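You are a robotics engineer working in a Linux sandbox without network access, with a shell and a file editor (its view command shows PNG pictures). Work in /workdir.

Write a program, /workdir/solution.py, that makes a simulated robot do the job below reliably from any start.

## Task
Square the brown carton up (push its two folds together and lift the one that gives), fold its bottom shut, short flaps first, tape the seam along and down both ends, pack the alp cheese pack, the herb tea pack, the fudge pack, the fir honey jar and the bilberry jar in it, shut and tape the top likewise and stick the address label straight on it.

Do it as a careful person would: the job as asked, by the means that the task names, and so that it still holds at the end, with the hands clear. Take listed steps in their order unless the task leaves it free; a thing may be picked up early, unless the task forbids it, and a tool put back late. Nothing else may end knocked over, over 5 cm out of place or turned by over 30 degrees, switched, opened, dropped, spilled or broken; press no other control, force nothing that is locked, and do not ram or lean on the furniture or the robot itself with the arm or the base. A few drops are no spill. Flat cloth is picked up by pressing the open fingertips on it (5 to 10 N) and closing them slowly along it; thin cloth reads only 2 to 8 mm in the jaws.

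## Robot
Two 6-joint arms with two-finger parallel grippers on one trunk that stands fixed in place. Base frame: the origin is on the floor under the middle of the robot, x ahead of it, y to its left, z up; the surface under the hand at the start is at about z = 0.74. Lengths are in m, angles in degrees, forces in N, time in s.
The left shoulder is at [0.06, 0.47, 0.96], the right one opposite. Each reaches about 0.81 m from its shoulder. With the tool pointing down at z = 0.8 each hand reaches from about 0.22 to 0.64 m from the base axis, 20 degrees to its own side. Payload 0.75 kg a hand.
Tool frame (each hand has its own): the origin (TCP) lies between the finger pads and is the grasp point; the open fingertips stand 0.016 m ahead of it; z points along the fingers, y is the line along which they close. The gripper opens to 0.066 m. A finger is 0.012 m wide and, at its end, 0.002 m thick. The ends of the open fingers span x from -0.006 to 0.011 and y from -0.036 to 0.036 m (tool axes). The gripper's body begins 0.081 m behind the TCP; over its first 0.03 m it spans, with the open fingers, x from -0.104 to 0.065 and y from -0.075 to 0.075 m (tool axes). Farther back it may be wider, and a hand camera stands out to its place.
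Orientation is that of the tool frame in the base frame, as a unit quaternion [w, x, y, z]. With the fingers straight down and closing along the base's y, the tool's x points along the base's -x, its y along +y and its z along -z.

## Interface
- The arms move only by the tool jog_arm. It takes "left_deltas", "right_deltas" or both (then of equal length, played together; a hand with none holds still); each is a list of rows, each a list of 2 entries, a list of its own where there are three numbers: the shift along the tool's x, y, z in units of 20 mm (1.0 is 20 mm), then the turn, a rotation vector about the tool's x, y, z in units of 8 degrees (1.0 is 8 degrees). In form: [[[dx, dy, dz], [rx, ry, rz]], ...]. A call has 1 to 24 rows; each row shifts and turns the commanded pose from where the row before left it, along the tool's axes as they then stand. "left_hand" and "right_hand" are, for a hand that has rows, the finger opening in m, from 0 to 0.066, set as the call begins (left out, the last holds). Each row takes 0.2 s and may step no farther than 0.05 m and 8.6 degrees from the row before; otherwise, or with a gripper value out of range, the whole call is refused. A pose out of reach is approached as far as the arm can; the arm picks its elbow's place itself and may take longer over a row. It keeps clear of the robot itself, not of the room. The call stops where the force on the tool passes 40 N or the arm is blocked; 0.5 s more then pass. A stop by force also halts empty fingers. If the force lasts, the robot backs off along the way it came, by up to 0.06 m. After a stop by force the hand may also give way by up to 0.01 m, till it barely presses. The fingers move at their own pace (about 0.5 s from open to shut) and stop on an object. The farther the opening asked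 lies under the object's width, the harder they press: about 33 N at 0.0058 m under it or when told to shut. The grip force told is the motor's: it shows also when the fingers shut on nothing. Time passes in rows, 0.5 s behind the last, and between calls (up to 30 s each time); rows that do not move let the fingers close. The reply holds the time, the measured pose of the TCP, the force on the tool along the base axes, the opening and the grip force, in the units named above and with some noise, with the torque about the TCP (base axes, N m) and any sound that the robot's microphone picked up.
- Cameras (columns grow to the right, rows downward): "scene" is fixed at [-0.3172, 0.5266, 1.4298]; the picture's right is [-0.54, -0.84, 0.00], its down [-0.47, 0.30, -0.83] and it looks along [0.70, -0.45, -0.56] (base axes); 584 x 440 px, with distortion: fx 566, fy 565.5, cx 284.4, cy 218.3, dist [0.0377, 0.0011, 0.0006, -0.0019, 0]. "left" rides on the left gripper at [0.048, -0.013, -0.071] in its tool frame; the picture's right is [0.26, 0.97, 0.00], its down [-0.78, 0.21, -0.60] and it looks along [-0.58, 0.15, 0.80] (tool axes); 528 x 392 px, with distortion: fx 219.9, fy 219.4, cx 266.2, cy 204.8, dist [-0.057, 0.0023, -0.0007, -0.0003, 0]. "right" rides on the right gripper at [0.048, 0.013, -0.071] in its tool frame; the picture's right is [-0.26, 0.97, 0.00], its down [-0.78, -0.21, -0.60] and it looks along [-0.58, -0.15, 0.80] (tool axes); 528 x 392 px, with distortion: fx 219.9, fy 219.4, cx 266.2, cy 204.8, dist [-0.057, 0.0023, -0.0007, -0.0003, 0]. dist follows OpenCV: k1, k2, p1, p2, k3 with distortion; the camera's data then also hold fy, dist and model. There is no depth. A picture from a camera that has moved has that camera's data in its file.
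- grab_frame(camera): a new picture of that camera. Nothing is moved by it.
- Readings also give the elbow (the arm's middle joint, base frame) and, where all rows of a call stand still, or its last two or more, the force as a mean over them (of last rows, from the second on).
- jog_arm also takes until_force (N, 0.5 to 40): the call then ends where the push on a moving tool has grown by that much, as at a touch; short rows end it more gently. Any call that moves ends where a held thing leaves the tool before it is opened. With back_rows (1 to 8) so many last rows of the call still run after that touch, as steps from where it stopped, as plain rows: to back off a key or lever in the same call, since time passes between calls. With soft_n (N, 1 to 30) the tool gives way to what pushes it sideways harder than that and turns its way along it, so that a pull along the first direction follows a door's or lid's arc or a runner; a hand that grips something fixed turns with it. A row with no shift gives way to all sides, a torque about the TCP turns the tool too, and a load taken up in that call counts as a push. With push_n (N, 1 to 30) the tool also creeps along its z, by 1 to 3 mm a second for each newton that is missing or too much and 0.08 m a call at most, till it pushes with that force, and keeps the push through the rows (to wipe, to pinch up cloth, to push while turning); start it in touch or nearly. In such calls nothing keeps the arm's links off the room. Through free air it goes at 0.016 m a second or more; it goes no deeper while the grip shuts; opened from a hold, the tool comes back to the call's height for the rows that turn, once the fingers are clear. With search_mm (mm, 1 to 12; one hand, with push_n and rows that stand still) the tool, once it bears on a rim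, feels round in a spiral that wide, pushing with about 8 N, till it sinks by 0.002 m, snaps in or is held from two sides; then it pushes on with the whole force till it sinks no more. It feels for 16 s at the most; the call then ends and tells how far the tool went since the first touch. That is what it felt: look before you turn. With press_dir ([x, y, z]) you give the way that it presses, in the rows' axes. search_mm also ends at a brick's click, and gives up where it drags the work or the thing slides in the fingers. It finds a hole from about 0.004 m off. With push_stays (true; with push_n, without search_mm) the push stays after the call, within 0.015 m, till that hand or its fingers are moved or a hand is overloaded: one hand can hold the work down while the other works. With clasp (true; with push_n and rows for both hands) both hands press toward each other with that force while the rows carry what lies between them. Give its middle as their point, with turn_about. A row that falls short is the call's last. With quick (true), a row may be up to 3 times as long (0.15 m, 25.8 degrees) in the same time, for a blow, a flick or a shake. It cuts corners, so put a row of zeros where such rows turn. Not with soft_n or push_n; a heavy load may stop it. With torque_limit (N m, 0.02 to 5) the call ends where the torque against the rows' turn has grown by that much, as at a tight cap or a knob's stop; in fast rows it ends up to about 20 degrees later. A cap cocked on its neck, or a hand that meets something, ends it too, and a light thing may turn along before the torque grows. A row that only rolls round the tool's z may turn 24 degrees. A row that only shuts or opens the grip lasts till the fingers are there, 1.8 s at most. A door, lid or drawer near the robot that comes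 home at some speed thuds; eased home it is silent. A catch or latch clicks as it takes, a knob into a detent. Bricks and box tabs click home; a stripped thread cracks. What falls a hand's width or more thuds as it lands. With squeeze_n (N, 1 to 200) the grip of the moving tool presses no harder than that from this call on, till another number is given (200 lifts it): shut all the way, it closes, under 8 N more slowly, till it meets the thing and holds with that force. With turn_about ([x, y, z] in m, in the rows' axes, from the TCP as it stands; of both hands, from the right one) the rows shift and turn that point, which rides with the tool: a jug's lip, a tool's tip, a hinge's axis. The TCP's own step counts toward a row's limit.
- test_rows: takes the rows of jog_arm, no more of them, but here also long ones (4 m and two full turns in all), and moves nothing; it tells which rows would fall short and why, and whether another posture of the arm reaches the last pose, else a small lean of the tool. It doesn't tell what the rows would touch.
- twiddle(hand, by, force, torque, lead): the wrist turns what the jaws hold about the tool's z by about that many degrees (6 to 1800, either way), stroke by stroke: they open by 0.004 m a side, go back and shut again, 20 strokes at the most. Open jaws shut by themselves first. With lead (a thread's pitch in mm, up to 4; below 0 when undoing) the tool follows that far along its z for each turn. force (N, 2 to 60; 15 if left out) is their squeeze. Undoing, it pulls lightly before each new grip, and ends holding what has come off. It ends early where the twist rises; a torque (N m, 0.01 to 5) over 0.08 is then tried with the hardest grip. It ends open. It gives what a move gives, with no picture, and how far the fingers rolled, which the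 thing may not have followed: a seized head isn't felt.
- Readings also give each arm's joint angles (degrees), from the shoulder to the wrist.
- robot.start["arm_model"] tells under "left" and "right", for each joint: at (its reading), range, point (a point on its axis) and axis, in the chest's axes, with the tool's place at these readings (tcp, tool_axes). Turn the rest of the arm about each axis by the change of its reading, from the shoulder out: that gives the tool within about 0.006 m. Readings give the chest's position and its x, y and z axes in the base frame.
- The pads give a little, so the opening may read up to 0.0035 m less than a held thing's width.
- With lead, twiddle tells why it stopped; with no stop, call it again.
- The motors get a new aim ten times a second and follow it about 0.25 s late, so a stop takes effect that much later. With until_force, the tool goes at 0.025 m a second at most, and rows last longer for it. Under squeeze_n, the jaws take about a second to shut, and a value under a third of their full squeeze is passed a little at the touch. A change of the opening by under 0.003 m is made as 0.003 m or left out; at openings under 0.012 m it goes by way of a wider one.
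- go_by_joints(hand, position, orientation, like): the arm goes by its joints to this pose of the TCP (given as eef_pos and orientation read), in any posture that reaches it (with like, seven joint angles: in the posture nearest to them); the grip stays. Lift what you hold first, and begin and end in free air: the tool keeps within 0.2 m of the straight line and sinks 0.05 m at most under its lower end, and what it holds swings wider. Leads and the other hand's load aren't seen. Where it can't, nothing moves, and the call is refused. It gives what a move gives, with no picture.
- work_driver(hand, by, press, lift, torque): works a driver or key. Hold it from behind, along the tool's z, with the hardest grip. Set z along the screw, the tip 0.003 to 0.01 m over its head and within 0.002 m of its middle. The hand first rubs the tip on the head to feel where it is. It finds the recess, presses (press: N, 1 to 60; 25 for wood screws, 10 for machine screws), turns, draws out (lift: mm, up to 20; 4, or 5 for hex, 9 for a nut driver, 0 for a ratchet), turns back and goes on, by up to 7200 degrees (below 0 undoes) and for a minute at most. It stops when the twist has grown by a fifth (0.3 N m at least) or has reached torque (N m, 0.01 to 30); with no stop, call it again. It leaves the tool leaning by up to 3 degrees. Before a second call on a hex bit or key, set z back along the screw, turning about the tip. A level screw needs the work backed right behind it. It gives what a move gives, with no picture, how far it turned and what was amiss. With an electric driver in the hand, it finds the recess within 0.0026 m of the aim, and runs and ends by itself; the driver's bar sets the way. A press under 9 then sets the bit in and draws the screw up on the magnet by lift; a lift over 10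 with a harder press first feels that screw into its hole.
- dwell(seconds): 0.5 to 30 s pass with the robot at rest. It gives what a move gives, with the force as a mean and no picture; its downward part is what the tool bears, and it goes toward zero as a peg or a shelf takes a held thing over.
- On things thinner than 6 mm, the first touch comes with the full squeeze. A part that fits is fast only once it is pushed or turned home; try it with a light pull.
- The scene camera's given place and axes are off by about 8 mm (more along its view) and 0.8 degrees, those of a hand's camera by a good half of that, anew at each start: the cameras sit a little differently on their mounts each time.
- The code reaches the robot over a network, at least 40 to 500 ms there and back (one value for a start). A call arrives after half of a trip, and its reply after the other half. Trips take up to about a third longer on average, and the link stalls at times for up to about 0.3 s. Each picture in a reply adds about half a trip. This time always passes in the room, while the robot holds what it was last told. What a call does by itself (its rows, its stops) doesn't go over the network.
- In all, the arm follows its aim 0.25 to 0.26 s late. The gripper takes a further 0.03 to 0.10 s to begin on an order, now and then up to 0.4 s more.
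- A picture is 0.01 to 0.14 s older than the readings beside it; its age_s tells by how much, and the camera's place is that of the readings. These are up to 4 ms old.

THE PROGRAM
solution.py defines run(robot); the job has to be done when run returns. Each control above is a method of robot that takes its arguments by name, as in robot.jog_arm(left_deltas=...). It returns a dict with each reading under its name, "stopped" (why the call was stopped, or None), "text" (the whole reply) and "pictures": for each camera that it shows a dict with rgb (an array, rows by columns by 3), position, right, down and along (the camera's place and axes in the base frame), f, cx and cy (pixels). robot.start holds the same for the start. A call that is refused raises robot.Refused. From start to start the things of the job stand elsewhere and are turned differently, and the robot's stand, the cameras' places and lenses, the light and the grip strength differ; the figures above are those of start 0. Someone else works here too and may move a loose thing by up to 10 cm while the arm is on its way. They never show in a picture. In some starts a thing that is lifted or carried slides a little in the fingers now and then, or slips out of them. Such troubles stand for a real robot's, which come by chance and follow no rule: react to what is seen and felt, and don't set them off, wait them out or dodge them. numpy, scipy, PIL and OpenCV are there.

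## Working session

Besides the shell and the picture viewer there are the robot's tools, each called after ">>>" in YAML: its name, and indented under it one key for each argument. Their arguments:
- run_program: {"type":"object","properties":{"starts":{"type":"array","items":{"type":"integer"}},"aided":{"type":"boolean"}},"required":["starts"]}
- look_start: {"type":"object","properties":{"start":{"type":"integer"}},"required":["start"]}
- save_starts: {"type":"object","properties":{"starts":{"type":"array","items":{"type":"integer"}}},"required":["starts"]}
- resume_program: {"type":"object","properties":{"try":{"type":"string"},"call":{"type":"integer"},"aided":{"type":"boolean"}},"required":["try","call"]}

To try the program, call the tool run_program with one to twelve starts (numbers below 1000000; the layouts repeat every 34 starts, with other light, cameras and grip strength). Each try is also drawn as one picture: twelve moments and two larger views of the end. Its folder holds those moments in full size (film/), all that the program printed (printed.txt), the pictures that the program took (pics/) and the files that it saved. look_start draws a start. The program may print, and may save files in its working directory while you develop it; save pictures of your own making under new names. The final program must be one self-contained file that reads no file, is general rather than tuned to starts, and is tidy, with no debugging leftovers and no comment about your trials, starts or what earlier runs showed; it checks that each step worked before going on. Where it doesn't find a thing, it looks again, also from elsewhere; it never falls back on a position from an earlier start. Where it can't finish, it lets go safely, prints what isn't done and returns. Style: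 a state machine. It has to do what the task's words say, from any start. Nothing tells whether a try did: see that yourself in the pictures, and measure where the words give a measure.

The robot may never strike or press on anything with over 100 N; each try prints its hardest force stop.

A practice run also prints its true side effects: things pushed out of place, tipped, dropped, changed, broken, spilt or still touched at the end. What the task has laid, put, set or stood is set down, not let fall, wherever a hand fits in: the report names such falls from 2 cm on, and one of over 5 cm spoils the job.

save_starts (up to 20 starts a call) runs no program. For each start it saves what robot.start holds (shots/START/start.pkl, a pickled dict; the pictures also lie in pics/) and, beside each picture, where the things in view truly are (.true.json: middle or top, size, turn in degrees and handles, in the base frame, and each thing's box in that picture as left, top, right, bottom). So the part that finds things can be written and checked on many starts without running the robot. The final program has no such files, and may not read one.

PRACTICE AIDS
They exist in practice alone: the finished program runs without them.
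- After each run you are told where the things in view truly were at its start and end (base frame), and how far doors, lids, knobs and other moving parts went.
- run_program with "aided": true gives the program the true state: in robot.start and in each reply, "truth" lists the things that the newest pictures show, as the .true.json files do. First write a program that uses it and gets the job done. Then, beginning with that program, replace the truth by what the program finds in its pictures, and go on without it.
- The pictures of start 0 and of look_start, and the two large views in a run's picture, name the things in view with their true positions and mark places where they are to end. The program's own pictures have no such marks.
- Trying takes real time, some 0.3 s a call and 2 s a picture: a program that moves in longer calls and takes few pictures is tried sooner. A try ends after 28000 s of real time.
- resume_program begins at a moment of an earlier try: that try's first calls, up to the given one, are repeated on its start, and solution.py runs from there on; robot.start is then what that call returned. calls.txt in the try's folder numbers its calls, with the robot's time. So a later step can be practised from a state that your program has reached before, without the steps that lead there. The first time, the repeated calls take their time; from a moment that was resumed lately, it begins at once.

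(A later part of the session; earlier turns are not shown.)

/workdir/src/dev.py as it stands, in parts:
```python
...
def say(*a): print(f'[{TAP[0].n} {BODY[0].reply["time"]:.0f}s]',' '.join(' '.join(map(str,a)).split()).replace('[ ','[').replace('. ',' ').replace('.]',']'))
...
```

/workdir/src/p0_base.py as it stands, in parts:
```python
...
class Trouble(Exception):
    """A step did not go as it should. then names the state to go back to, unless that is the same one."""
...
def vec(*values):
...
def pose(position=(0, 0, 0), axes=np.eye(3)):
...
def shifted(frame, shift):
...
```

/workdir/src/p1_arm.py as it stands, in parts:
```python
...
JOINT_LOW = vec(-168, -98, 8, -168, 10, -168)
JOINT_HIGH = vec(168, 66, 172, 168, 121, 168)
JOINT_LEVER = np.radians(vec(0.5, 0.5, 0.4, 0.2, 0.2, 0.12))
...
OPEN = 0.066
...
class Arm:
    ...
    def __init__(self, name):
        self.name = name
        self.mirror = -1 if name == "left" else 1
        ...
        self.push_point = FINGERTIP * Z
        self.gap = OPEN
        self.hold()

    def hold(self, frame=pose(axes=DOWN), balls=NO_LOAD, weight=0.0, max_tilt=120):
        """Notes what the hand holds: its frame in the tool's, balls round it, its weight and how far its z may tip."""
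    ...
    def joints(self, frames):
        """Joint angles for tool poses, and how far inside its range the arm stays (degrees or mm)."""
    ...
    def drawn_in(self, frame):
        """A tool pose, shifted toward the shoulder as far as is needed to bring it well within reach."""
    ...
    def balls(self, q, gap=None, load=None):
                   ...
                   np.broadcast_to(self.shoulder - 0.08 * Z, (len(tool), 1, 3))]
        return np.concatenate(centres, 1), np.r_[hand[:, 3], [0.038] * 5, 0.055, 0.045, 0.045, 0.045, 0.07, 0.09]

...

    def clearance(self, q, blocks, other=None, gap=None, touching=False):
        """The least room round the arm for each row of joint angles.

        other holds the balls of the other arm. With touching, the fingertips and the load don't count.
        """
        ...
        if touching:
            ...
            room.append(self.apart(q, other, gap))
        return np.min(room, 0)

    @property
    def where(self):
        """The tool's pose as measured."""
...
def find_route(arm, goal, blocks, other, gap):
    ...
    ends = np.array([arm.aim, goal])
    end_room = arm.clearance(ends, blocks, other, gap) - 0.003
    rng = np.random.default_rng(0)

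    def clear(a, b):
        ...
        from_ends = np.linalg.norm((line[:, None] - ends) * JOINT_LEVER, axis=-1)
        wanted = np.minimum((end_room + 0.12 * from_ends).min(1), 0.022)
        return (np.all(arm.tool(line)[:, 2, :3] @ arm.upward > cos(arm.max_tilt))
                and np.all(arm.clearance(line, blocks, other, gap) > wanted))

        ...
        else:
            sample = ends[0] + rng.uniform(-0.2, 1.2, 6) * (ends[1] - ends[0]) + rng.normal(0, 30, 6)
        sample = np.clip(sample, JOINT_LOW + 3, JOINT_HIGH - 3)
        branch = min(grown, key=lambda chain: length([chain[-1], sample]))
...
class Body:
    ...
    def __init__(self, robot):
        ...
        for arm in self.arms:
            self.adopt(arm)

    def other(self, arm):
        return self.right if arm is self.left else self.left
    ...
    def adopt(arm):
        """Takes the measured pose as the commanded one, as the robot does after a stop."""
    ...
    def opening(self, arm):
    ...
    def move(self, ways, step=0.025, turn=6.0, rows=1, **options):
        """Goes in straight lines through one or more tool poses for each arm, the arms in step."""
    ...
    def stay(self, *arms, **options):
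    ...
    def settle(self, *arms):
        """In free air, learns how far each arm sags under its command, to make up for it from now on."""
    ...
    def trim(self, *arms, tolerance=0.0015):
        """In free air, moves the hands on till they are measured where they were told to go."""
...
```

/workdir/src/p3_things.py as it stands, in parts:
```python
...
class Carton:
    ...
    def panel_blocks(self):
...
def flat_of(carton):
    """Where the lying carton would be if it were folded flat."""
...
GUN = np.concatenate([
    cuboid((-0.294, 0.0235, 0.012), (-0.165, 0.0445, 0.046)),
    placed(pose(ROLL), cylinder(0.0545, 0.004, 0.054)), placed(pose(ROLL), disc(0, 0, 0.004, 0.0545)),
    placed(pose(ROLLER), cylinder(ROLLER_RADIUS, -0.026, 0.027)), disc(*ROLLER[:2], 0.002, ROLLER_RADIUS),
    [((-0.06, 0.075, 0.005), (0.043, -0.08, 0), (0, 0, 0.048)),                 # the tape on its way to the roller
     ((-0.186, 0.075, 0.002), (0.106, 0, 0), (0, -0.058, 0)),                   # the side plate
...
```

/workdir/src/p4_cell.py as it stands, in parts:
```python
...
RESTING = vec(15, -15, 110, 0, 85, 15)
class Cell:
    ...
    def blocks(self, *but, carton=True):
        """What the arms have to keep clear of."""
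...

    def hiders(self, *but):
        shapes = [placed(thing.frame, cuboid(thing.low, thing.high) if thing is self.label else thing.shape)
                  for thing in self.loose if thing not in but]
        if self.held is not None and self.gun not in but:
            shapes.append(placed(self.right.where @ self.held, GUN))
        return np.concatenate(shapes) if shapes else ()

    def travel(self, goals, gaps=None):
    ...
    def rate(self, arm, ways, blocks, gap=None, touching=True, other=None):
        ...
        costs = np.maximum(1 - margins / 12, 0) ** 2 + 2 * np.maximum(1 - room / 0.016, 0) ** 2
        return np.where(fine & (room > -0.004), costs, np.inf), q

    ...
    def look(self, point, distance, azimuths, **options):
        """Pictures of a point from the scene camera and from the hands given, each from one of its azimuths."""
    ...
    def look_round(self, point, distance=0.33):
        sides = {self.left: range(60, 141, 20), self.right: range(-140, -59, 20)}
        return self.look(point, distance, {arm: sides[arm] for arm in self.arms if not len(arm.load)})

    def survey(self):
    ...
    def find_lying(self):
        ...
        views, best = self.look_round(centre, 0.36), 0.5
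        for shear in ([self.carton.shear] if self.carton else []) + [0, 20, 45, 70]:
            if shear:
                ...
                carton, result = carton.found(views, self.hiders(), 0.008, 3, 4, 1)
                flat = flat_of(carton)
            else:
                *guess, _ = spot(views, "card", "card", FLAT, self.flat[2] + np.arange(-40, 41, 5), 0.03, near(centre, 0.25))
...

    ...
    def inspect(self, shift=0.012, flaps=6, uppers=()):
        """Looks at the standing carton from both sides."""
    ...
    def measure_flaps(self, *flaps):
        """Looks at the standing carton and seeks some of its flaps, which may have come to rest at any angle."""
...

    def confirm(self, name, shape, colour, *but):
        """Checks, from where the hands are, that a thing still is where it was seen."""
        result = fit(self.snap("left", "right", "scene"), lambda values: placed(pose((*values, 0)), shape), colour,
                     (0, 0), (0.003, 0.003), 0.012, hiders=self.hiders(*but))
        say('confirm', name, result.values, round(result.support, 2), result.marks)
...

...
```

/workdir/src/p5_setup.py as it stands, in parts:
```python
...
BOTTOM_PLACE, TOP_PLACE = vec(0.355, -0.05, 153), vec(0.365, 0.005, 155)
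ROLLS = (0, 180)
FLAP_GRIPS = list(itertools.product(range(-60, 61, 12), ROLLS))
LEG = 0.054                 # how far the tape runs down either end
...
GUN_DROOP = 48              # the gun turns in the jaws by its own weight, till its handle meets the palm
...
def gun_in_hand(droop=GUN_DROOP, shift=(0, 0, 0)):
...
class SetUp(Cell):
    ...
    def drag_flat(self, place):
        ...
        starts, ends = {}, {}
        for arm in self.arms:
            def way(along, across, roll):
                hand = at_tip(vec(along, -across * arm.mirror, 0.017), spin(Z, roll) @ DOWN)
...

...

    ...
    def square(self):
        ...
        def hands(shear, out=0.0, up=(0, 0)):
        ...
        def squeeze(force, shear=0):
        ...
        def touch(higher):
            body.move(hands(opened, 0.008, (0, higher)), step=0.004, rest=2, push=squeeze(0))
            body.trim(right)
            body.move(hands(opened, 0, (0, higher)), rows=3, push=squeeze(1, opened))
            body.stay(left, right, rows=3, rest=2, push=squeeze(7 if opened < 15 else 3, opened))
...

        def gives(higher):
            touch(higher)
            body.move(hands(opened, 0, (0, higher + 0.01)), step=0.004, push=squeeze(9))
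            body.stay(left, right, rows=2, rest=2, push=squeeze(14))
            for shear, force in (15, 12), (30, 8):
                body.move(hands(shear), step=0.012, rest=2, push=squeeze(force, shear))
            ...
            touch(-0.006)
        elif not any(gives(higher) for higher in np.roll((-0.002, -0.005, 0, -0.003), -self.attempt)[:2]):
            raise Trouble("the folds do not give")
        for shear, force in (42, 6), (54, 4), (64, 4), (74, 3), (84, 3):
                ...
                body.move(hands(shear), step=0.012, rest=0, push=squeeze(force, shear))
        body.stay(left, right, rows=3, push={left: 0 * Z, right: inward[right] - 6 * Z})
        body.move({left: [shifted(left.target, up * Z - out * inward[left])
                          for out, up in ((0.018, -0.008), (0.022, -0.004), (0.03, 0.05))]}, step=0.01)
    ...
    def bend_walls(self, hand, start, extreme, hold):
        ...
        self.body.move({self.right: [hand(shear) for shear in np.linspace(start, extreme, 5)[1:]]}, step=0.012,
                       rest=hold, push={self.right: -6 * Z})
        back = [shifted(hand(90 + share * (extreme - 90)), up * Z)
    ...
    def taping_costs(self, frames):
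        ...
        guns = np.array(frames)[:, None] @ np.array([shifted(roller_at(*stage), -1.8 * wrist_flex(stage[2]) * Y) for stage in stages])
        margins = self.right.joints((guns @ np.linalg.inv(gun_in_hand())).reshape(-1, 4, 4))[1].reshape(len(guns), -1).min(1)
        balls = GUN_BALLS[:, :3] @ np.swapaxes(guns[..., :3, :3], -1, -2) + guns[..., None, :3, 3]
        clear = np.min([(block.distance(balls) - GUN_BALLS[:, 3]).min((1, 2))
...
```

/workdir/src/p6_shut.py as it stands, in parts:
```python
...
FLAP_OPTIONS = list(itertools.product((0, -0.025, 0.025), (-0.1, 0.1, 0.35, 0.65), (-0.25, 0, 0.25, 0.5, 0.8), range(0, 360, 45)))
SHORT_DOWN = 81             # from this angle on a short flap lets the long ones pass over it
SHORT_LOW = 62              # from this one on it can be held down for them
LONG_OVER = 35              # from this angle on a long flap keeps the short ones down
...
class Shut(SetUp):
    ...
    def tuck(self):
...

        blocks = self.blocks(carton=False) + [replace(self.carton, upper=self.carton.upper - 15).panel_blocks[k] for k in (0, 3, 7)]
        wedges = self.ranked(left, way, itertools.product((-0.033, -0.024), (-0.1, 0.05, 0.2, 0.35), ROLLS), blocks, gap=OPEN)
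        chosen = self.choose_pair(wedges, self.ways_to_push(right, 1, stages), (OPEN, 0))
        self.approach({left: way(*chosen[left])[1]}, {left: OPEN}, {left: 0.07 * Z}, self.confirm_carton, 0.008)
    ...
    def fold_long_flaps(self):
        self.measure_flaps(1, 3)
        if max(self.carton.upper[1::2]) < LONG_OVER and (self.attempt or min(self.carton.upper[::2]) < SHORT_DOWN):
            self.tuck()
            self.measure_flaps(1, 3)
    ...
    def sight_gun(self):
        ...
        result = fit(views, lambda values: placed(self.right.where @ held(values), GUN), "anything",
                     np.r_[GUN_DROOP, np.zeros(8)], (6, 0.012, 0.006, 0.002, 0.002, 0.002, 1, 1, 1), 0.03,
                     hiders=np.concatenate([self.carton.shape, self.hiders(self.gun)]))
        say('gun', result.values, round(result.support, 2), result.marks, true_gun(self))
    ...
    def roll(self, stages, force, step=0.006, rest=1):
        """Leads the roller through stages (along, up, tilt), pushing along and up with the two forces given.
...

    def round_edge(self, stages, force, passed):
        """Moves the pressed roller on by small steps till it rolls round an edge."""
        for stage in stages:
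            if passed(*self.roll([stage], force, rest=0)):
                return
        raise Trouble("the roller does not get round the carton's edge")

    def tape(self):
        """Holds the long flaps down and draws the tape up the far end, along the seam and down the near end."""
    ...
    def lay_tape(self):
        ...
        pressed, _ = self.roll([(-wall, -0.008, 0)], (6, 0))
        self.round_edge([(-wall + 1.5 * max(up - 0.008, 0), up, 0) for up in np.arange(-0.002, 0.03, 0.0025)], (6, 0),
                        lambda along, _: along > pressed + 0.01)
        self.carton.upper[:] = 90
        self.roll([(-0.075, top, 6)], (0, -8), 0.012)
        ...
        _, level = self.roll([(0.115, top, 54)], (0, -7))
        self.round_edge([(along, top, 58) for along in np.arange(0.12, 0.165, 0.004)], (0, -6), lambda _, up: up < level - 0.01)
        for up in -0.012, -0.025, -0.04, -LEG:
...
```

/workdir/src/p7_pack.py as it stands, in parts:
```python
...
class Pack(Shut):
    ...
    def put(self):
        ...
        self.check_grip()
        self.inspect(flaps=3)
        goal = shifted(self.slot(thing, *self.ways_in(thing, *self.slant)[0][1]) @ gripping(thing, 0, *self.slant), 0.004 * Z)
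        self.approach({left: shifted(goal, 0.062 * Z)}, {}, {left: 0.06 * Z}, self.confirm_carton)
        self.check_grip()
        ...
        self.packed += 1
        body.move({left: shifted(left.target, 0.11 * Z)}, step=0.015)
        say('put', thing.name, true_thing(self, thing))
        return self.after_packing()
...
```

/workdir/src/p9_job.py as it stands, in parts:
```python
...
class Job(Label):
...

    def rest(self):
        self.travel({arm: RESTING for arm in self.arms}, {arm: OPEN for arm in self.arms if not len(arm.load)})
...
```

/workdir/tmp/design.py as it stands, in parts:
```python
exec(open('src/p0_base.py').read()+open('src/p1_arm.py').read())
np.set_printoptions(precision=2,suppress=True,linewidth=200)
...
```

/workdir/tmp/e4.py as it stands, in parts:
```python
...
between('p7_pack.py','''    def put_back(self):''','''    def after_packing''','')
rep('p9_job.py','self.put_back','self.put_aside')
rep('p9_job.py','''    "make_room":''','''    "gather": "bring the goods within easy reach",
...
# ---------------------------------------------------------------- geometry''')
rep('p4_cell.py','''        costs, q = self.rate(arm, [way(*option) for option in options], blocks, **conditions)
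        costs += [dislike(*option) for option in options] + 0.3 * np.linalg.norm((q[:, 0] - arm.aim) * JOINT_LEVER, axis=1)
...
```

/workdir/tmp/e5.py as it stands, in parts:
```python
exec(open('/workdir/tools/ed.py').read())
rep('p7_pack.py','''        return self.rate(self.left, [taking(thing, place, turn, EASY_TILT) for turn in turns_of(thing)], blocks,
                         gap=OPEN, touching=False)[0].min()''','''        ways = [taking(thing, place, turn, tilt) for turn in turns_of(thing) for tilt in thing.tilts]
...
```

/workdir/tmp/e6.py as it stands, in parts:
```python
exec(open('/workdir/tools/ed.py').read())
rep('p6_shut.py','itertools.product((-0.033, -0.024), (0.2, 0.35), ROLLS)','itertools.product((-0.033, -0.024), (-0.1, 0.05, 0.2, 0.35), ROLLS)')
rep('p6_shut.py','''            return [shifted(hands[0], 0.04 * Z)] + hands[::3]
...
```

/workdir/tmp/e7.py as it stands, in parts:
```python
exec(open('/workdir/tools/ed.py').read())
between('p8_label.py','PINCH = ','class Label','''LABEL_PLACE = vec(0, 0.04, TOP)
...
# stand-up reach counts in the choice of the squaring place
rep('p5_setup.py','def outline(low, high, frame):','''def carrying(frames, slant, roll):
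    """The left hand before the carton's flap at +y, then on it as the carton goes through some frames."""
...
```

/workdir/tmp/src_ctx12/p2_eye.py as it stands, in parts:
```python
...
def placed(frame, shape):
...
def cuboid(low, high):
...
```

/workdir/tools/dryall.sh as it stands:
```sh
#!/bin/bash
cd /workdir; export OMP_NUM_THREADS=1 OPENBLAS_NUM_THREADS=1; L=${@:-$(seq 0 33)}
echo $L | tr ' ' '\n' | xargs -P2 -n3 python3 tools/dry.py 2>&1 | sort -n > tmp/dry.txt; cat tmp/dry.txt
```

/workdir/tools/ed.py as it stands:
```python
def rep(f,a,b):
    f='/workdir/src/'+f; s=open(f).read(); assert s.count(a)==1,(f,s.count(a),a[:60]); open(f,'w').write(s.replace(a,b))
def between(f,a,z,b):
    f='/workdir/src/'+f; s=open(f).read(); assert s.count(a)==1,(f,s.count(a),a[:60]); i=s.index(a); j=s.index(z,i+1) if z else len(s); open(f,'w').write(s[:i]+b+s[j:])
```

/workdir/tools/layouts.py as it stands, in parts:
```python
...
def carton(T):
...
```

```bash
cd /workdir; grep -rh -o -i ".\{0,60\}out of reach.\{0,200\}" runs/071_start27/calls.txt runs/071_start7/calls.txt | head -5; ls runs/071_start27 | head -30 | tr '\n' ' '; cat tools/off.py | head -60; cat tmp/h5.py; cat tools/sum.sh
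```

```text
calls.txt extra.pkl film film.png log.pkl pics printed.txt shots.pkl snap_0.pkl snap_129.pkl snap_158.pkl snap_162.pkl snap_180.pkl snap_220.pkl snap_252.pkl snap_285.pkl snap_289.pkl snap_303.pkl snap_36.pkl snap_375.pkl snap_382.pkl snap_392.pkl snap_416.pkl snap_440.pkl snap_467.pkl snap_480.pkl snap_498.pkl snap_509.pkl snap_520.pkl snap_538.pkl """offline access to a run's pictures"""
import sys,glob,json,pickle,time,os
exec(''.join(open(f).read() for f in sorted(glob.glob('/workdir/src/p[0-9]_*.py'))))
np.set_printoptions(precision=3,suppress=True,linewidth=220)
def rawpic(f):
    d=json.load(open(f[:-4]+'.json')); d['rgb']=cv2.imread(f)[...,::-1].copy(); return d
class Rig:
    def __init__(s,run):
        s.dir=f'/workdir/runs/{run}'; s.shots=pickle.load(open(s.dir+'/shots.pkl','rb'))
        files=sorted((f for f in glob.glob(s.dir+'/pics/*.png') if not os.path.basename(f).startswith('000_')),key=lambda f:int(os.path.basename(f).split('_')[0]))
        s.files=files[len(files)-len(s.shots):]
        s.arms=[Arm('left'),Arm('right')]; s.cams=[Camera('left',s.arms[0]),Camera('right',s.arms[1]),Camera('scene')]
        s.truth={t['name']:t for e in s.shots for t in e['truth'] or []}
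    def view(s,k):
        e=s.shots[k]
        for a,q,l in zip(s.arms,e['read'],e['load']): a.read=q; a.load=l
        v=View([c for c in s.cams if c.name==e['cam']][0],rawpic(s.files[k]),s.arms,e['gap']); v.truth={t['name']:t for t in e['truth'] or []}; v.n=e['n']; return v
def flat_true(T):
    c=T['brown carton']; a=c['yaw']+90; return np.r_[(vec(*c['centre'])-0.085*heading(a+90))[:2],a]
def draw(v,shapes,colour=None,col=(255,0,255)):
    im=v.rgb[...,::-1].copy()
    if colour: im=(im*(0.35+0.65*v.likeness(colour)[...,None])).astype(np.uint8)
    im[(v.open==0)&(np.indices(v.open.shape).sum(0)%4==0)]=(160,60,0)
    for sh in shapes:
        f,p,w=rim_marks(sh,0.006); loc=placed(np.linalg.inv(v.frame()),sh); P=np.einsum('nk,nkj->nj',p,loc[f]); u=v.pixels(P)
        ok=(P[:,2]>0.02)&(first_hit(loc,v.rays(u))>P[:,2]-0.006)
        for x,y in u[ok]:
            if 0<=x<im.shape[1]-1 and 0<=y<im.shape[0]-1: cv2.circle(im,(int(round(x*8)),int(round(y*8))),7,col,-1,cv2.LINE_AA,3)
    return im
def sheet(ims,cols,scale=0.6,name='/workdir/tmp/m.png'):
    w,h=int(528*scale),int(392*scale); ims=[cv2.resize(i,(w,h),interpolation=cv2.INTER_AREA) for i in ims]; ims+=[ims[0]*0]*(-len(ims)%cols)
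    cv2.imwrite(name,np.vstack([np.hstack(ims[i:i+cols]) for i in range(0,len(ims),cols)]))
def survey(st):
    cal=pickle.load(open('/workdir/tmp/cal.pkl','rb'))[st]; r=Rig(f'044_start{st}')
    for a,o in zip(r.arms,cal[0]): a.offsets=o
    for c,(k,t) in zip(r.cams,cal[1]): c.correction,c.table_colour=k,t
    r.V=[r.view(k) for k in range(len(r.shots))]; r.flat=cal[2]; r.fix=on_table(*cal[2])@np.linalg.inv(on_table(*flat_true(r.truth))); return r
def crop(v,shapes,centre,size=0.2,out=380,colour=None):
    loc=within(v.frame(),centre); u=v.pixels(loc); k=out/(2*size*v.focus[0]/np.linalg.norm(loc)); M=np.array([[k,0,out/2-k*u[0]],[0,k,out/2-k*u[1]]])
    im=v.rgb[...,::-1]
    if colour: im=(im*(0.35+0.65*v.likeness(colour)[...,None])).astype(np.uint8)
    im=cv2.warpAffine(np.ascontiguousarray(im),M,(out,out),flags=cv2.INTER_CUBIC)
    for sh in shapes:
        f,p,w=rim_marks(sh,size/35); L=placed(np.linalg.inv(v.frame()),sh); P=np.einsum('nk,nkj->nj',p,L[f]); q=v.pixels(P)
        ok=(P[:,2]>0.02)&(first_hit(L,v.rays(q))>P[:,2]-0.004)
        for x,y in np.clip(q[ok]*k+M[:,2],-99,9999): cv2.circle(im,(int(x*8),int(y*8)),7,(255,255,0),-1,cv2.LINE_AA,3)
    return im
def tiles(ims,cols,name='/workdir/tmp/m.png'):
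    ims=list(ims)+[ims[0]*0]*(-len(ims)%cols); cv2.imwrite(name,np.vstack([np.hstack(ims[i:i+cols]) for i in range(0,len(ims),cols)]))
def nearest(V,p,n):
    def cost(v):
        loc=within(v.frame(),p); return np.linalg.norm(loc)/v.focus[0]*220+9*(v.sample(v.open,v.pixels(loc)[None])[0]<.9 or loc[2]<0)+0.2*np.linalg.norm(loc[:2])/np.linalg.norm(loc)
    return sorted(V,key=cost)[:n]
import types
def fake(st,cls):
    sys.path.insert(0,'/workdir/tools'); import layouts as LY
    L=pickle.load(open('/workdir/tmp/lay.pkl','rb'))[st]; T={**L['T'],**LY.layout(st)}; c=cls(types.SimpleNamespace(start=pickle.load(open(f'/workdir/shots/{st}/start.pkl','rb'))))
    o,_,_,a=LY.carton(T); c.flat=np.r_[o,a]; c.loose=[]; c.missing=[]
    for g in c.goods+[c.gun,c.label]:
        t=T.get(g.name if g is not c.gun else 'red tape gun')
exec(open('/workdir/tools/off.py').read())
r=rig(sys.argv[1]); n=int(sys.argv[2]); f=[x for x in r.fits if x['n']==n][-1]; V=r.upto(n,f['k'])
c=Carton(f['frame'],f['shear'],f['upper'],f['lower'])
ims=[]
for col in None,'card':
  for v in V:
    ims.append(crop(v,[c.shape],c.frame[:3,3]+0.02*Z,0.24,430,col))
for v in V:
    res=c.found([v],(),0.003,1,1,2)[1]; print(v.camera.name,round(res.support,2),res.marks,res.values)
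tiles(ims,len(V))
#!/bin/bash
# one short account for each start of a run
cd /workdir; n=${1:--}; [ "$n" = "-" ] && n=$(ls runs | tail -1 | cut -c1-3)
for d in runs/${n}_*; do echo "## $d: $(grep -E '^\[[0-9]+ [0-9]+s\] [a-z_]+$' $d/printed.txt | tail -2 | tr '\n' ' ')"; grep -E '^While|TROUBLE|^EXC|^Giving|^Not done' $d/printed.txt | sed -E "s/While trying to //; s/[()',]//g" | awk '/TROUBLE/{print p " " $0; p=""; next} /^EXC|^Giv|^Not/{print; next} {p=$0}' | cut -c1-${3:-200} | head -${2:-8}; done
```

```bash
cd /workdir; cat tools/dry.py; grep -n -E "flat|box" runs/071_start16/printed.txt | head -24 | cut -c1-150;  grep -n -E "flat |box" runs/071_start19/printed.txt | head -14 | cut -c1-150
```

```text
"""dry.py starts... : the whole job with perfect tracking and no perception, to find planning failures"""
import sys; sys.path.insert(0,'/workdir/tools')
exec(open('/workdir/tools/off.py').read())
import traceback
QUIET=os.environ.get('V') is None
_say=say
def say(*a):
    if not QUIET: _say(*a)
true_box=wall=lambda *a:''; true_gun=true_thing=true_label=lambda *a:''
class Refused(Exception): pass
def dry(st,jitter=0):
    c=fake(st,Job); b=c.body; c.robot=types.SimpleNamespace(Refused=Refused); rng=np.random.default_rng(st+100*jitter); notes=[]; c.gun_home=None
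    c.minm=99
    def send(states,options):
        for arm,rows in states.items():
            m=arm.joints(arm.tool(rows[:,:6]))[1].min(); c.minm=min(c.minm,m)
            arm.sent,arm.aim,arm.drift,arm.push=np.split(rows[-1],[6,12,18]); arm.read=arm.aim.copy()
        b.reply['time']+=0.2*len(rows)+0.6
    b.send=send; b.reply=dict(time=0); b.force=lambda arm:np.zeros(3); b.feel=lambda d,*a:{arm:-0.004*Z for arm in d}
    for a in c.arms: a.read=a.aim=SURVEY[-1].copy(); a.sent=a.aim.copy()
    def opening(arm):
        if arm.gap>0: return arm.gap
        if c.taken and arm is c.left: return 2*c.taken.high[1]
        return 0.02 if arm is c.right else 0.003
    b.opening=opening; c.snap=lambda *n:[None]*len(n); c.confirm=lambda *a:None
    def find_lying():
        centre=c.carton.frame[:3,3] if c.carton else on_table(*c.flat)[:3,3]; c.look_round(centre,0.36)
        if c.carton: c.carton=Carton(c.carton.frame,91); c.flat=flat_of(c.carton)
    c.find_lying=find_lying
    def find_carton(*a,**k):
        if jitter and c.moved: c.carton.frame=pose(c.carton.frame[:3,3]+(*rng.normal(0,0.004,2),0),spin(Z,rng.normal(0,1.5))@c.carton.frame[:3,:3])
        c.moved=False
    c.find_carton=find_carton; c.moved=False
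    def flap_angle(s,views,flap,angles):
        if flap%2==0 and c.state=='fold_short_flaps' and not c.upright and s.upper[flap]>60 and jitter%2: return 76
        return s.upper[flap]
    Carton.flap_angle=flap_angle; Thing.find=lambda s,*a:True
    globals()['fit']=lambda views,model,colour,start,*a,**k:Fit(vec(*start),0,0.9,99)
    globals()['stripe_contrast']=lambda v,f,p,n:np.ones(len(p))
    def round_edge(stages,force,passed):
        for s in stages:
            c.roll([s],force,rest=0)
            if s[0]>0.148 or s[0]<0 and s[1]>0.01: return
    c.round_edge=round_edge
    _roll=c.roll
    def roll(stages,*a,**k):
        c.swerve=-0.8*wrist_flex(stages[-1][2]); return _roll(stages,*a,**k)
    c.roll=roll
    _pa=c.put_aside; c.put_aside=lambda:(notes.append('aside:'+c.taken.name[:4]),_pa())[1]
    c.state='gather'; f0=c.flat.copy(); t0=time.process_time()
    while c.state!='done':
        s=c.state; c.minm=99; c.moved=s in('stand_up','turn_over','fold_long_flaps','splay'); say('##',s)
        try: nxt=getattr(c,s)()
        except Trouble as e:
            notes.append(f"FAIL {s}{int(c.upright)}/{c.packed}: {e} {[f.name for f in traceback.extract_tb(e.__traceback__)][2:5]}"); break
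        if c.minm<-5: notes.append(f'{s}{int(c.upright)} m{c.minm:.0f}')
        if s=='make_room' and (c.flat!=f0).any(): notes.append(f'drag{((c.flat-f0)*(100,100,1)).round()}'.replace('. ',' '))
        if s=='peel_label' and c.pinch[:2]!=(-65,35): notes.append(str(c.pinch))
        if s=='place_for_taping': f=c.carton.frame; notes.append(f"({f[0,3]*100:.0f},{f[1,3]*100:.0f},{azimuth(f[:3,0]):.0f} c{c.taping_costs([f])[0]:.1f})")
        if s==os.environ.get('U'): break
        order=[*STATES,'done']; c.state=nxt or order[order.index(s)+1]
    print(st,f'{time.process_time()-t0:.0f}s',*notes,flush=True); return c
if __name__=='__main__':
    for st in sys.argv[1:]: dry(int(st),int(os.environ.get('J',0)))
9:[62 96s] flat [0.443 -0.085 9.685] 0.68
10:[62 96s] box [0.437 -0.083 0.769] az 99 sh 18 [0 -0 0 0] sup 0.66 | true [0.451 -0.081 0.725] az 99 up 0.40 bW178 lW2 rW2
11:[62 96s] box [0.437 -0.083 0.767] az 99 sh 17 [-0 -0 1 0] sup 0.68 | true [0.451 -0.081 0.725] az 99 up 0.40 bW178 lW2 rW2
12:[62 96s] box [0.41 -0.088 0.804] az 85 sh 45 [-0 -0 -0 -0] sup 0.22 | true [0.451 -0.081 0.725] az 99 up 0.40 bW178 lW2 rW2
13:[62 96s] box [0.409 -0.088 0.804] az 86 sh 45 [-0 -0 -0 -0] sup 0.22 | true [0.451 -0.081 0.725] az 99 up 0.40 bW178 lW2 rW2
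14:[62 96s] box [0.416 -0.197 0.823] az 97 sh 70 [-0 0 -0 0] sup 0.30 | true [0.451 -0.081 0.725] az 99 up 0.40 bW178 lW2 rW2
15:[62 96s] box [0.416 -0.199 0.823] az 97 sh 70 [-0 -0 0 0] sup 0.31 | true [0.451 -0.081 0.725] az 99 up 0.40 bW178 lW2 rW2
21:[88 147s] box [0.33 -0.05 0.828] az 102 sh 93 [-0 0 0 0] sup 0.30 | true [0.45 -0.116 0.717] az 100 up -0.05 bW178 lW2 rW2
22:[88 147s] box [0.331 -0.047 0.828] az 101 sh 94 [0 -0 0 0] sup 0.31 | true [0.45 -0.116 0.717] az 100 up -0.05 bW178 lW2 rW2
23:[88 147s] flat [0.445 -0.088 10.054] 0.7
24:[88 147s] box [0.441 -0.088 0.75 ] az 100 sh 6 [0 0 0 0] sup 0.75 | true [0.45 -0.116 0.717] az 100 up -0.05 bW178 lW2 rW2
25:[88 147s] box [0.448 -0.088 0.745] az 100 sh 2 [1 0 0 1] sup 0.86 | true [0.45 -0.116 0.717] az 100 up -0.05 bW178 lW2 rW2
30:[99 162s] box [0.447 -0.087 0.744] az 100 sh 2 [0 -0 0 1] sup 0.87 | true [0.44 -0.085 0.725] az 100 up -0.39 bW178 lW2 rW2
31:[99 162s] box [0.447 -0.087 0.744] az 100 sh 2 [0 -0 0 1] sup 0.85 | true [0.44 -0.085 0.725] az 100 up -0.39 bW178 lW2 rW2
38:[130 212s] box [0.428 -0.038 0.828] az 100 sh 91 [-1 -1 0 -0] sup 0.95 | true [0.429 -0.038 0.829] az 99 up -0.00 bW90 lW90 rW90
39:[130 212s] box [0.428 -0.038 0.828] az 100 sh 91 [-1 -1 0 -0] sup 0.95 | true [0.429 -0.038 0.829] az 99 up -0.00 bW90 lW90 rW90
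42:[150 252s] box [0.401 -0.044 0.882] az 150 sh 88 [1 1 0 0] sup 0.87 | true [0.4 -0.043 0.881] az 150 up -1.00 bW92 lW88 rW88
44:[154 254s] box [0.4 -0.044 0.882] az 150 sh 88 [1 1 0 -0] sup 0.87 | true [0.4 -0.043 0.881] az 150 up -1.00 bW92 lW88 rW88
46:[154 254s] box [0.399 -0.044 0.882] az 150 sh 88 [-0 1 -2 -0] sup 0.83 | true [0.4 -0.043 0.881] az 150 up -1.00 bW92 lW88 rW88
50:[171 288s] box [0.402 -0.049 0.882] az 148 sh 88 [85 0 85 -1] sup 0.83 | true [0.401 -0.046 0.882] az 147 up -1.00 bW92 lB83 lW88 rB82 rW88
52:[171 288s] box [0.401 -0.049 0.882] az 148 sh 87 [80 1 82 -1] sup 0.83 | true [0.401 -0.046 0.882] az 147 up -1.00 bW92 lB83 lW88 rB82 rW88
56:[186 316s] box [0.401 -0.048 0.882] az 146 sh 89 [94 -1 95 -1] sup 0.81 | true [0.401 -0.045 0.881] az 147 up -1.00 bW92 lB93 lW88 rB95 rW88
58:[186 316s] box [0.4 -0.047 0.882] az 146 sh 89 [90 -1 92 -1] sup 0.81 | true [0.401 -0.045 0.881] az 147 up -1.00 bW92 lB93 lW88 rB95 rW88
60:[190 321s] box [0.401 -0.047 0.882] az 146 sh 88 [94 -1 96 -1] sup 0.80 | true [0.401 -0.045 0.881] az 147 up -1.00 bW92 lB93 lW88 rB95 rW88
5:[44 70s] flat [0.466 0.112 5.232] 0.74
6:[44 70s] box [0.459 0.113 0.756] az 94 sh 10 [0 -1 1 -0] sup 0.78 | true [0.464 0.079 0.717] az 95 up 0.05 bW178 lW2 rW2
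7:[44 70s] box [0.465 0.112 0.747] az 95 sh 4 [0 -1 1 0] sup 0.88 | true [0.464 0.079 0.717] az 95 up 0.05 bW178 lW2 rW2
13:[55 83s] box [0.467 0.112 0.746] az 95 sh 3 [0 0 -1 0] sup 0.94 | true [0.464 0.079 0.717] az 95 up 0.05 bW178 lW2 rW2
14:[55 83s] box [0.467 0.112 0.746] az 95 sh 3 [0 0 -1 1] sup 0.95 | true [0.464 0.079 0.717] az 95 up 0.05 bW178 lW2 rW2
20:[66 95s] box [0.467 0.113 0.746] az 95 sh 3 [0 -0 -1 0] sup 0.95 | true [0.464 0.079 0.717] az 95 up 0.05 bW178 lW2 rW2
21:[66 95s] box [0.467 0.113 0.746] az 95 sh 3 [0 -0 -1 1] sup 0.96 | true [0.464 0.079 0.717] az 95 up 0.05 bW178 lW2 rW2
27:[77 108s] box [0.467 0.112 0.746] az 95 sh 3 [0 -0 -0 0] sup 0.96 | true [0.464 0.079 0.717] az 95 up 0.05 bW178 lW2 rW2
28:[77 108s] box [0.467 0.113 0.746] az 95 sh 3 [0 -0 -1 1] sup 0.96 | true [0.464 0.079 0.717] az 95 up 0.05 bW178 lW2 rW2
```

```bash
cd /workdir; grep -rh -i "reach" runs/07*/printed.txt runs/07*/calls.txt | cut -c1-330 | sort | uniq -c | sort -rn | head -12; ls runs | tail -5; sed -n 60,90p tools/off.py
```

```text
      4 While trying to peel the label off: a pose was out of reach.
      3 While trying to tape the seam: a goal is out of reach.
      1 While trying to tape the seam: the carton has got out of the tape gun's reach.
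      1 While trying to tape the seam: a pose was out of reach.
      1 While trying to bring the goods within easy reach: the herb tea pack has been moved.
      1 (0.35, -0.6) (65, 35, 0) [-67.  29. 118.  41.  78. -64.] [0.086 0.055 0.041] {'every row is in reach': '', 'truth': [{'name': 'brown carton', 'centre': [0.332, -0.044, 0.742], 'size': [0.24, 0.111, 0.004], 'yaw': -83.0, 'tilt': 0, 'foot_top_z': [0.74, 0.744]}, {'name': 'alp cheese pack', 'centre': [0.235, 0.16, 0.761], 'size': [
      1 (0.35, -0.6) (-75, 35, 180) [ 26.  18. 147. -66.  60.  73.] [0.071 0.045 0.051] {'every row is in reach': '', 'truth': [{'name': 'brown carton', 'centre': [0.332, -0.044, 0.742], 'size': [0.24, 0.111, 0.004], 'yaw': -83.0, 'tilt': 0, 'foot_top_z': [0.74, 0.744]}, {'name': 'alp cheese pack', 'centre': [0.235, 0.16, 0.761], 'size'
      1 (0.35, -0.6) (-65, 45, 180) [ 21.   6. 155. -72.  48.  64.] [0.062 0.044 0.053] {'every row is in reach': '', 'truth': [{'name': 'brown carton', 'centre': [0.332, -0.044, 0.742], 'size': [0.24, 0.111, 0.004], 'yaw': -83.0, 'tilt': 0, 'foot_top_z': [0.74, 0.744]}, {'name': 'alp cheese pack', 'centre': [0.235, 0.16, 0.761], 'size'
      1 (0.35, -0.6) (-65, 35, 180) [ 28.  15. 154. -76.  57.  77.] [0.053 0.031 0.04 ] {'every row is in reach': '', 'truth': [{'name': 'brown carton', 'centre': [0.332, -0.044, 0.742], 'size': [0.24, 0.111, 0.004], 'yaw': -83.0, 'tilt': 0, 'foot_top_z': [0.74, 0.744]}, {'name': 'alp cheese pack', 'centre': [0.235, 0.16, 0.761], 'size'
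      1 (0.35, -0.6) (-65, 35, 0) [  28.   15.  154.  -76.   57. -103.] [ 0.017 -0.003  0.014] {'right hand would fall short': "row 2, 3 (row 2: the arm would meet the robot's body; short by 0.033 m and 0.0 degrees; no clear posture reaches the last pose from here; it does with the tool turned by [14.0, 5.0, 0.0] degrees about the base 
      1 (0.35, -0.6) (-50, 45, 180) [ 18.   1. 164. -93.  42.  69.] [0.048 0.021 0.04 ] {'every row is in reach': '', 'truth': [{'name': 'brown carton', 'centre': [0.332, -0.044, 0.742], 'size': [0.24, 0.111, 0.004], 'yaw': -83.0, 'tilt': 0, 'foot_top_z': [0.74, 0.744]}, {'name': 'alp cheese pack', 'centre': [0.235, 0.16, 0.761], 'size'
      1 (0.33, -0.5) (65, 35, 0) [-63.  20. 140.  48.  67. -72.] [0.046 0.01  0.02 ] {'every row is in reach': '', 'truth': [{'name': 'brown carton', 'centre': [0.332, -0.044, 0.742], 'size': [0.24, 0.111, 0.004], 'yaw': -83.0, 'tilt': 0, 'foot_top_z': [0.74, 0.744]}, {'name': 'alp cheese pack', 'centre': [0.235, 0.16, 0.761], 'size': [
071_start27
071_start3
071_start7
071_start8
072_start27
        t=T.get(g.name if g is not c.gun else 'red tape gun')
        if not t: c.missing.append(g.name); continue
        F=on_table(*t['centre'][:2],t['yaw']+90*(g is c.label))
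        if g is c.gun: F=F@pose((0.141,-0.051,0))
        g.place=np.r_[F[:2,3],wrap(azimuth(F[:3,0]))]; c.loose.append(g)
    foot=T['leaflet']['centre'][0]-0.115 if 'leaflet' in T else 0.66
    c.edge=foot-0.42; c.fixed=[Block.spanning((0,-0.36,-0.1),(0.2,0.36,0.31),pose((foot-0.01,0,TABLE),spin(Y,22)))]
    if L['leaflet'] is not None: c.edge=L['edge']; c.fixed[0].frame=L['leaflet']
    M=pickle.load(open('/workdir/tmp/lay2.pkl','rb'))[st]
    if L['leaflet'] is None:
        if 'leaflet' not in T:
            foot=max(M['leaflet'][0,3]-0.12,max(g.place[0] for g in c.goods)+0.07,c.flat[0]+0.24); c.fixed=[Block.spanning((0,-0.36,-0.1),(0.2,0.36,0.31),pose((foot-0.01,0,TABLE),spin(Y,22)))]
        c.edge=M['edge']
    if c.gun.place is None and M['gun'] is not None: c.gun.place=M['gun']; c.loose.append(c.gun)
    if c.gun.place is None: c.gun.place=c.flat+(0.18,-0.34,0); c.gun.place[2]=0; c.loose.append(c.gun)
    c.gun_home=c.gun.place
    for a in c.arms: a.aim=RESTING.copy()
    return c
class _Load(pickle.Unpickler):
    def persistent_load(s,name): return None if name=='tap' else globals()[name]
def snap(run,n): return _Load(open(f'/workdir/runs/{run}/snap_{n}.pkl','rb')).load()
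def say(*a): print(' '.join(' '.join(map(str,a)).split()).replace('[ ','[').replace('. ',' ').replace('.]',']'))
def rig(run):
    r=Rig(run); ex=pickle.load(open(r.dir+'/extra.pkl','rb'))
    for a,o in zip(r.arms,ex['offsets']): a.offsets=o
    for c,(k,t) in zip(r.cams,ex['cams']): c.correction,c.table_colour=k,t
    r.fits=ex['fits']; r.upto=lambda n,k=3:[r.view(i) for i in [i for i,e in enumerate(r.shots) if e['n']<=n][-k:]]; return r
```

```bash
cd /workdir; cp -r src src_ctx14; cat > tmp/e1.py <<'EOF'
exec(open('/workdir/tools/ed.py').read())
# 1, 7
rep('p1_arm.py','''        self.gap = OPEN
        self.hold()
''','''        self.gap = OPEN
        self.shunned = []               # joint angles at which the robot would not go on
        self.hold()
''')
rep('p1_arm.py','0.045, 0.045, 0.045, 0.07, 0.09]','0.045, 0.045, 0.045, 0.08, 0.1]')
rep('p1_arm.py','''    def clearance(self, q, blocks, other=None, gap=None, touching=False):
        """The least room round the arm for each row of joint angles.
''','''    def rooms(self, q, blocks, other=None, gap=None, touching=False):
        """The room between the arm and each obstacle, for each row of joint angles.
''')
rep('p1_arm.py','''        return np.min(room, 0)
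''','''        return np.array(room)

    def clearance(self, *arguments):
        return self.rooms(*arguments).min(0)
''')
rep('p1_arm.py','''    end_room = arm.clearance(ends, blocks, other, gap) - 0.003
''','''    end_rooms = arm.rooms(ends, blocks, other, gap)[:, None] - 0.003
''')
rep('p1_arm.py','''        wanted = np.minimum((end_room + 0.12 * from_ends).min(1), 0.022)
''','''        wanted = np.minimum((end_rooms + 0.12 * from_ends).min(2), 0.022)
''')
rep('p1_arm.py','np.all(arm.clearance(line, blocks, other, gap) > wanted))','np.all(arm.rooms(line, blocks, other, gap) > wanted))')
rep('p1_arm.py','sample = np.clip(sample, JOINT_LOW + 3, JOINT_HIGH - 3)','sample = np.clip(sample, JOINT_LOW + (3, 3, 22, 3, 3, 3), JOINT_HIGH - 3)')
rep('p1_arm.py','''                self.adopt(arm)
            raise''','''                self.adopt(arm)
                arm.shunned += [arm.aim] if short else []
            raise''')
rep('p4_cell.py','''        return np.where(fine & (room''','''        for spot in arm.shunned:
            costs += 2 * np.maximum(1 - np.linalg.norm((q - spot) * JOINT_LEVER, axis=-1).min(1) / 0.08, 0)
        return np.where(fine & (room'''.replace('spot','posture'))
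rep('p4_cell.py','''        sides = {self.left: range(60, 141, 20), self.right: range(-140, -59, 20)}
        return self.look(point, distance, {arm: sides[arm] for arm in self.arms if not len(arm.load)})
''','''        """Pictures of a point from either side. After trouble they are taken from elsewhere."""
        sides = vec(*((60, 80, 100, 120, 140), (110, 125, 140), (50, 65, 80, 95), (70, 90, 110, 130))[self.attempt])
        return self.look(point, distance + 0.012 * self.attempt,
                         {arm: -arm.mirror * sides for arm in self.arms if not len(arm.load)})
''')
# 2
rep('p7_pack.py','''        self.inspect(flaps=3)
''','''        self.inspect(flaps=3)
        self.travel({self.right: RESTING})
''')
rep('p7_pack.py','''        body.move({left: shifted(left.target, 0.11 * Z)}, step=0.015)
''','''        body.move({left: [shifted(goal, 0.11 * Z), left.drawn_in(shifted(goal, 0.15 * Z))]}, step=0.015)
''')
# 3
rep('p4_cell.py','''    def hiders(self, *but):
        shapes = [placed(thing.frame, cuboid(thing.low, thing.high) if thing is self.label else thing.shape)
                  for thing in self.loose if thing not in but]
        if self.held is not None and self.gun not in but:
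            shapes.append(placed(self.right.where @ self.held, GUN))
''','''    def hiders(self, sought=None):
        """What may stand between a camera and a thing, or else the carton."""
        shapes = [placed(thing.frame, cuboid(thing.low, thing.high) if thing is self.label else thing.shape)
                  for thing in self.loose if thing is not sought]
        if self.held is not None and sought is not self.gun:
            shapes.append(placed(self.right.where @ self.held, GUN))
        if sought and self.carton:
            shapes.append(self.carton.shape)
''')
rep('p4_cell.py','def confirm(self, name, shape, colour, *but):','def confirm(self, name, shape, colour, thing=None):')
rep('p4_cell.py','hiders=self.hiders(*but))','hiders=self.hiders(thing))')
rep('p6_shut.py','''1, 1, 1), 0.03,
                     hiders=np.concatenate([self.carton.shape, self.hiders(self.gun)]))''','''1, 1, 1), 0.03,
                     hiders=self.hiders(self.gun))''')
# 4
between('p9_job.py','''        for arm in self.arms:
            gaps = {} if''','''    def rest(self)''','''        gaps = {arm: min(body.opening(arm) + 0.015, OPEN) for arm in self.arms if not len(arm.load) and arm.gap <= 0.02}
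        with suppress(Trouble, self.robot.Refused):
            body.move({arm: arm.where for arm in self.arms}, rows=2, rest=2, push=dict.fromkeys(self.arms, 0 * Z), gaps=gaps)
        goals = {arm: self.way_out(arm) for arm in self.arms}
        for arms in self.arms, [self.left], [self.right]:
            with suppress(Trouble, self.robot.Refused):
                body.move({arm: goals[arm] for arm in arms}, step=0.012)

    def way_out(self, arm):
        """A pose a little back and up for a hand that is close to something."""
        close = arm.clearance(arm.aim, self.blocks())[0] < 0.05
        poses = [shifted(arm.target, up * Z) @ pose(-back * Z) for back, up in ((0.04, 0.04), (0, 0.05), (0.04, 0))]
        return next((hand for hand in poses if close and arm.joints(hand)[1] > -2), arm.target)

''')
# 5
rep('p6_shut.py','SHORT_DOWN = 81 ','SHORT_DOWN = 85 ')
rep('p6_shut.py','''        self.measure_flaps(1, 3)
        if max(self.carton.upper[1::2]) < LONG_OVER and (self.attempt or min(self.carton.upper[::2]) < SHORT_DOWN):
''','''        in_the_way = self.attempt or min(self.carton.upper[::2]) < SHORT_DOWN
        self.measure_flaps(1, 3)
        if max(self.carton.upper[1::2]) < LONG_OVER and in_the_way:
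''')
rep('p6_shut.py','''for k in (0, 3, 7)]
''','''for k in (0, 3, 7)]
        blocks += [replace(self.carton, upper=np.full(4, angle)).panel_blocks[5] for angle in (30, 50, 70)]
''')
# 6
between('p6_shut.py','''    def round_edge(self''','''    def tape(self)''','''    def round_edge(self, stages, force, passed):
        """Moves the pressed roller on by small steps till it rolls round an edge. Tells whether that was felt."""
        return any(passed(*self.roll([stage], force, rest=0)) for stage in stages)

''')
rep('p6_shut.py','''        self.round_edge([(-wall + 1.5 * max(up - 0.008, 0), up, 0) for up in np.arange(-0.002, 0.03, 0.0025)], (6, 0),
                        lambda along, _: along > pressed + 0.01)
''','''        if not self.round_edge([(-wall + 1.5 * max(up - 0.008, 0), up, 0) for up in np.arange(-0.002, 0.03, 0.0025)], (6, 0),
                               lambda along, _: along > pressed + 0.01):
            raise Trouble("the roller does not get round the carton's edge")
''')
rep('p6_shut.py','np.arange(0.12, 0.165, 0.004)], (0, -6), lambda _, up: up < level - 0.01)','np.arange(0.12, 0.15, 0.004)], (0, -6), lambda _, up: up < level - 0.008)')
# 8
rep('p5_setup.py','''            body.move(hands(opened, 0.008, (0, higher)), step=0.004, rest=2, push=squeeze(0))
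            body.trim(right)
''','''            for out, up in (0.014, 0.005), (0.01, 0.003), (0.006, 0.001):
                body.move(hands(opened, out, (0, higher + up)), step=0.004, rest=2, push=squeeze(0))
                body.settle(right)
''')
rep('p5_setup.py','''        def gives(higher):
''','''        def gives(higher, hardest):
''')
rep('p5_setup.py','''push=squeeze(14))
            for shear, force in (15, 12), (30, 8):''','''push=squeeze(hardest))
            for shear, force in (15, hardest - 2), (30, 8):''')
rep('p5_setup.py','''        elif not any(gives(higher) for higher in np.roll((-0.002, -0.005, 0, -0.003), -self.attempt)[:2]):
''','''        elif not any(gives(*way) for way in FOLD_TRIES[self.attempt:self.attempt + 2]):
''')
rep('p5_setup.py','''ROLLS = (0, 180)
''','''FOLD_TRIES = (-0.002, 14), (-0.004, 19), (0, 19), (-0.003, 24), (-0.001, 24)      # the right finger's height, and the squeeze
ROLLS = (0, 180)
''')
rep('p5_setup.py','''        body.stay(left, right, rows=3, push={left: 0 * Z, right: inward[right] - 6 * Z})
''','''        for force in 6, 9, 12, 15:
            body.stay(left, right, rows=3, rest=2, push={left: 0 * Z, right: inward[right] - force * Z})
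            say('press', force, body.force(right))
            if body.force(right)[2] > 8.5:
                break
''')
rep('p5_setup.py','''                       rest=hold, push={self.right: -6 * Z})''','''                       rest=hold, push={self.right: max(self.right.push[2], -8) * Z})''')
# 9
rep('p4_cell.py','''+ [0, 20, 45, 70]:''','''+ [0, 6, 20, 45, 70]:''')
rep('p4_cell.py','''                flat = flat_of(carton)
''','''                carton, flat = carton if carton.shear > 8 else None, flat_of(carton)
''')
EOF
python3 tmp/e1.py; grep -n "clearance(" src/*.py | cut -c1-170; grep -n "^def spot" -A3 src/p2_eye.py
```

```text
src/p1_arm.py:147:    def clearance(self, *arguments):
src/p4_cell.py:67:            room[fine] = arm.clearance(q[fine].reshape(-1, 6), blocks, other, gap, touching).reshape(fine.sum(), -1).min(1)
src/p9_job.py:75:        close = arm.clearance(arm.aim, self.blocks())[0] < 0.05
305:def spot(views, colour, outline, shape, yaws, border, region=EVERYWHERE):
306-    """Where a shape's footprint best covers a colour with none of it around: x, y, yaw and a score up to 1."""
307-    corners = shape[:, None, 0] + vec((0, 0), (1, 0), (1, 1), (0, 1)) @ shape[:, 1:]
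308-    size = int((np.linalg.norm(corners[..., :2], axis=-1).max() + border) / CELL) + 1
```

```bash
cd /workdir; cat > tmp/e2.py <<'EOF'
exec(open('/workdir/tools/ed.py').read())
rep('p5_setup.py','''        margins = self.right.joints((guns @ np.linalg.inv(gun_in_hand())).reshape(-1, 4, 4))[1].reshape(len(guns), -1).min(1)
''','''        grips = [gun_in_hand(GUN_DROOP + more) for more in (-2, 6)] if self.held is None else [self.held]
        hands = guns[:, :, None] @ np.linalg.inv(grips)
        margins = self.right.joints(hands.reshape(-1, 4, 4))[1].reshape(len(guns), -1).min(1)
''')
EOF
python3 tmp/e2.py; sed -i 's/if s\[0\]>0.148 or s\[0\]<0 and s\[1\]>0.01: return$/if s[0]>0.146 or s[0]<0 and s[1]>0.01: return True/' tools/dry.py; (time J=1 bash tools/dryall.sh 0 1 2 3 4 5 6 7 8 9 10 11 12 13 14 15 16 17) 2>&1 | cut -c1-260
```

```text
0 13s drag[  4  -4 -24.] FAIL fold_long_flaps0/0: the left arm has no way to get there ['tuck', 'ranked']
1 7s FAIL fold_long_flaps0/0: the left arm has no way to get there ['tuck', 'ranked']
2 7s drag[2 0 8.] FAIL fold_long_flaps0/0: the left arm has no way to get there ['tuck', 'ranked']
3 8s aside:alp  aside:fudg FAIL fold_long_flaps0/0: the left arm has no way to get there ['tuck', 'ranked']
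4 9s drag[14  1 -8.] FAIL fold_long_flaps0/0: the left arm has no way to get there ['tuck', 'ranked']
5 14s drag[8 0 0.] FAIL fold_long_flaps0/0: the left arm has no way to get there ['tuck', 'ranked']
6 9s drag[  2   0 -16.] FAIL fold_long_flaps0/0: the left arm has no way to get there ['tuck', 'ranked']
7 5s FAIL fold_long_flaps0/0: the left arm has no way to get there ['tuck', 'ranked']
8 20s aside:fudg aside:fir  drag[ 10   3 -16.] FAIL fold_long_flaps0/0: the left arm has no way to get there ['tuck', 'ranked']
9 7s aside:herb drag[ 2  0 -8.] FAIL fold_long_flaps0/0: the left arm has no way to get there ['tuck', 'ranked']
10 8s drag[-2  1  8.] FAIL fold_long_flaps0/0: the left arm has no way to get there ['tuck', 'ranked']
11 6s aside:herb FAIL fold_long_flaps0/0: the left arm has no way to get there ['tuck', 'ranked']
12 16s drag[  8  -2 -16.] FAIL fold_long_flaps0/0: the left arm has no way to get there ['tuck', 'ranked']
13 4s FAIL fold_long_flaps0/0: the left arm has no way to get there ['tuck', 'ranked']
14 7s drag[2 0 8.] FAIL fold_long_flaps0/0: the left arm has no way to get there ['tuck', 'ranked']
15 9s drag[2 0 8.] FAIL fold_long_flaps0/0: the left arm has no way to get there ['tuck', 'ranked']
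16 5s aside:fudg FAIL fold_long_flaps0/0: the left arm has no way to get there ['tuck', 'ranked']
17 7s drag[ 2 -1 -8.] FAIL fold_long_flaps0/0: the left arm has no way to get there ['tuck', 'ranked']

real	1m24.065s
user	2m42.871s
sys	0m1.232s
```

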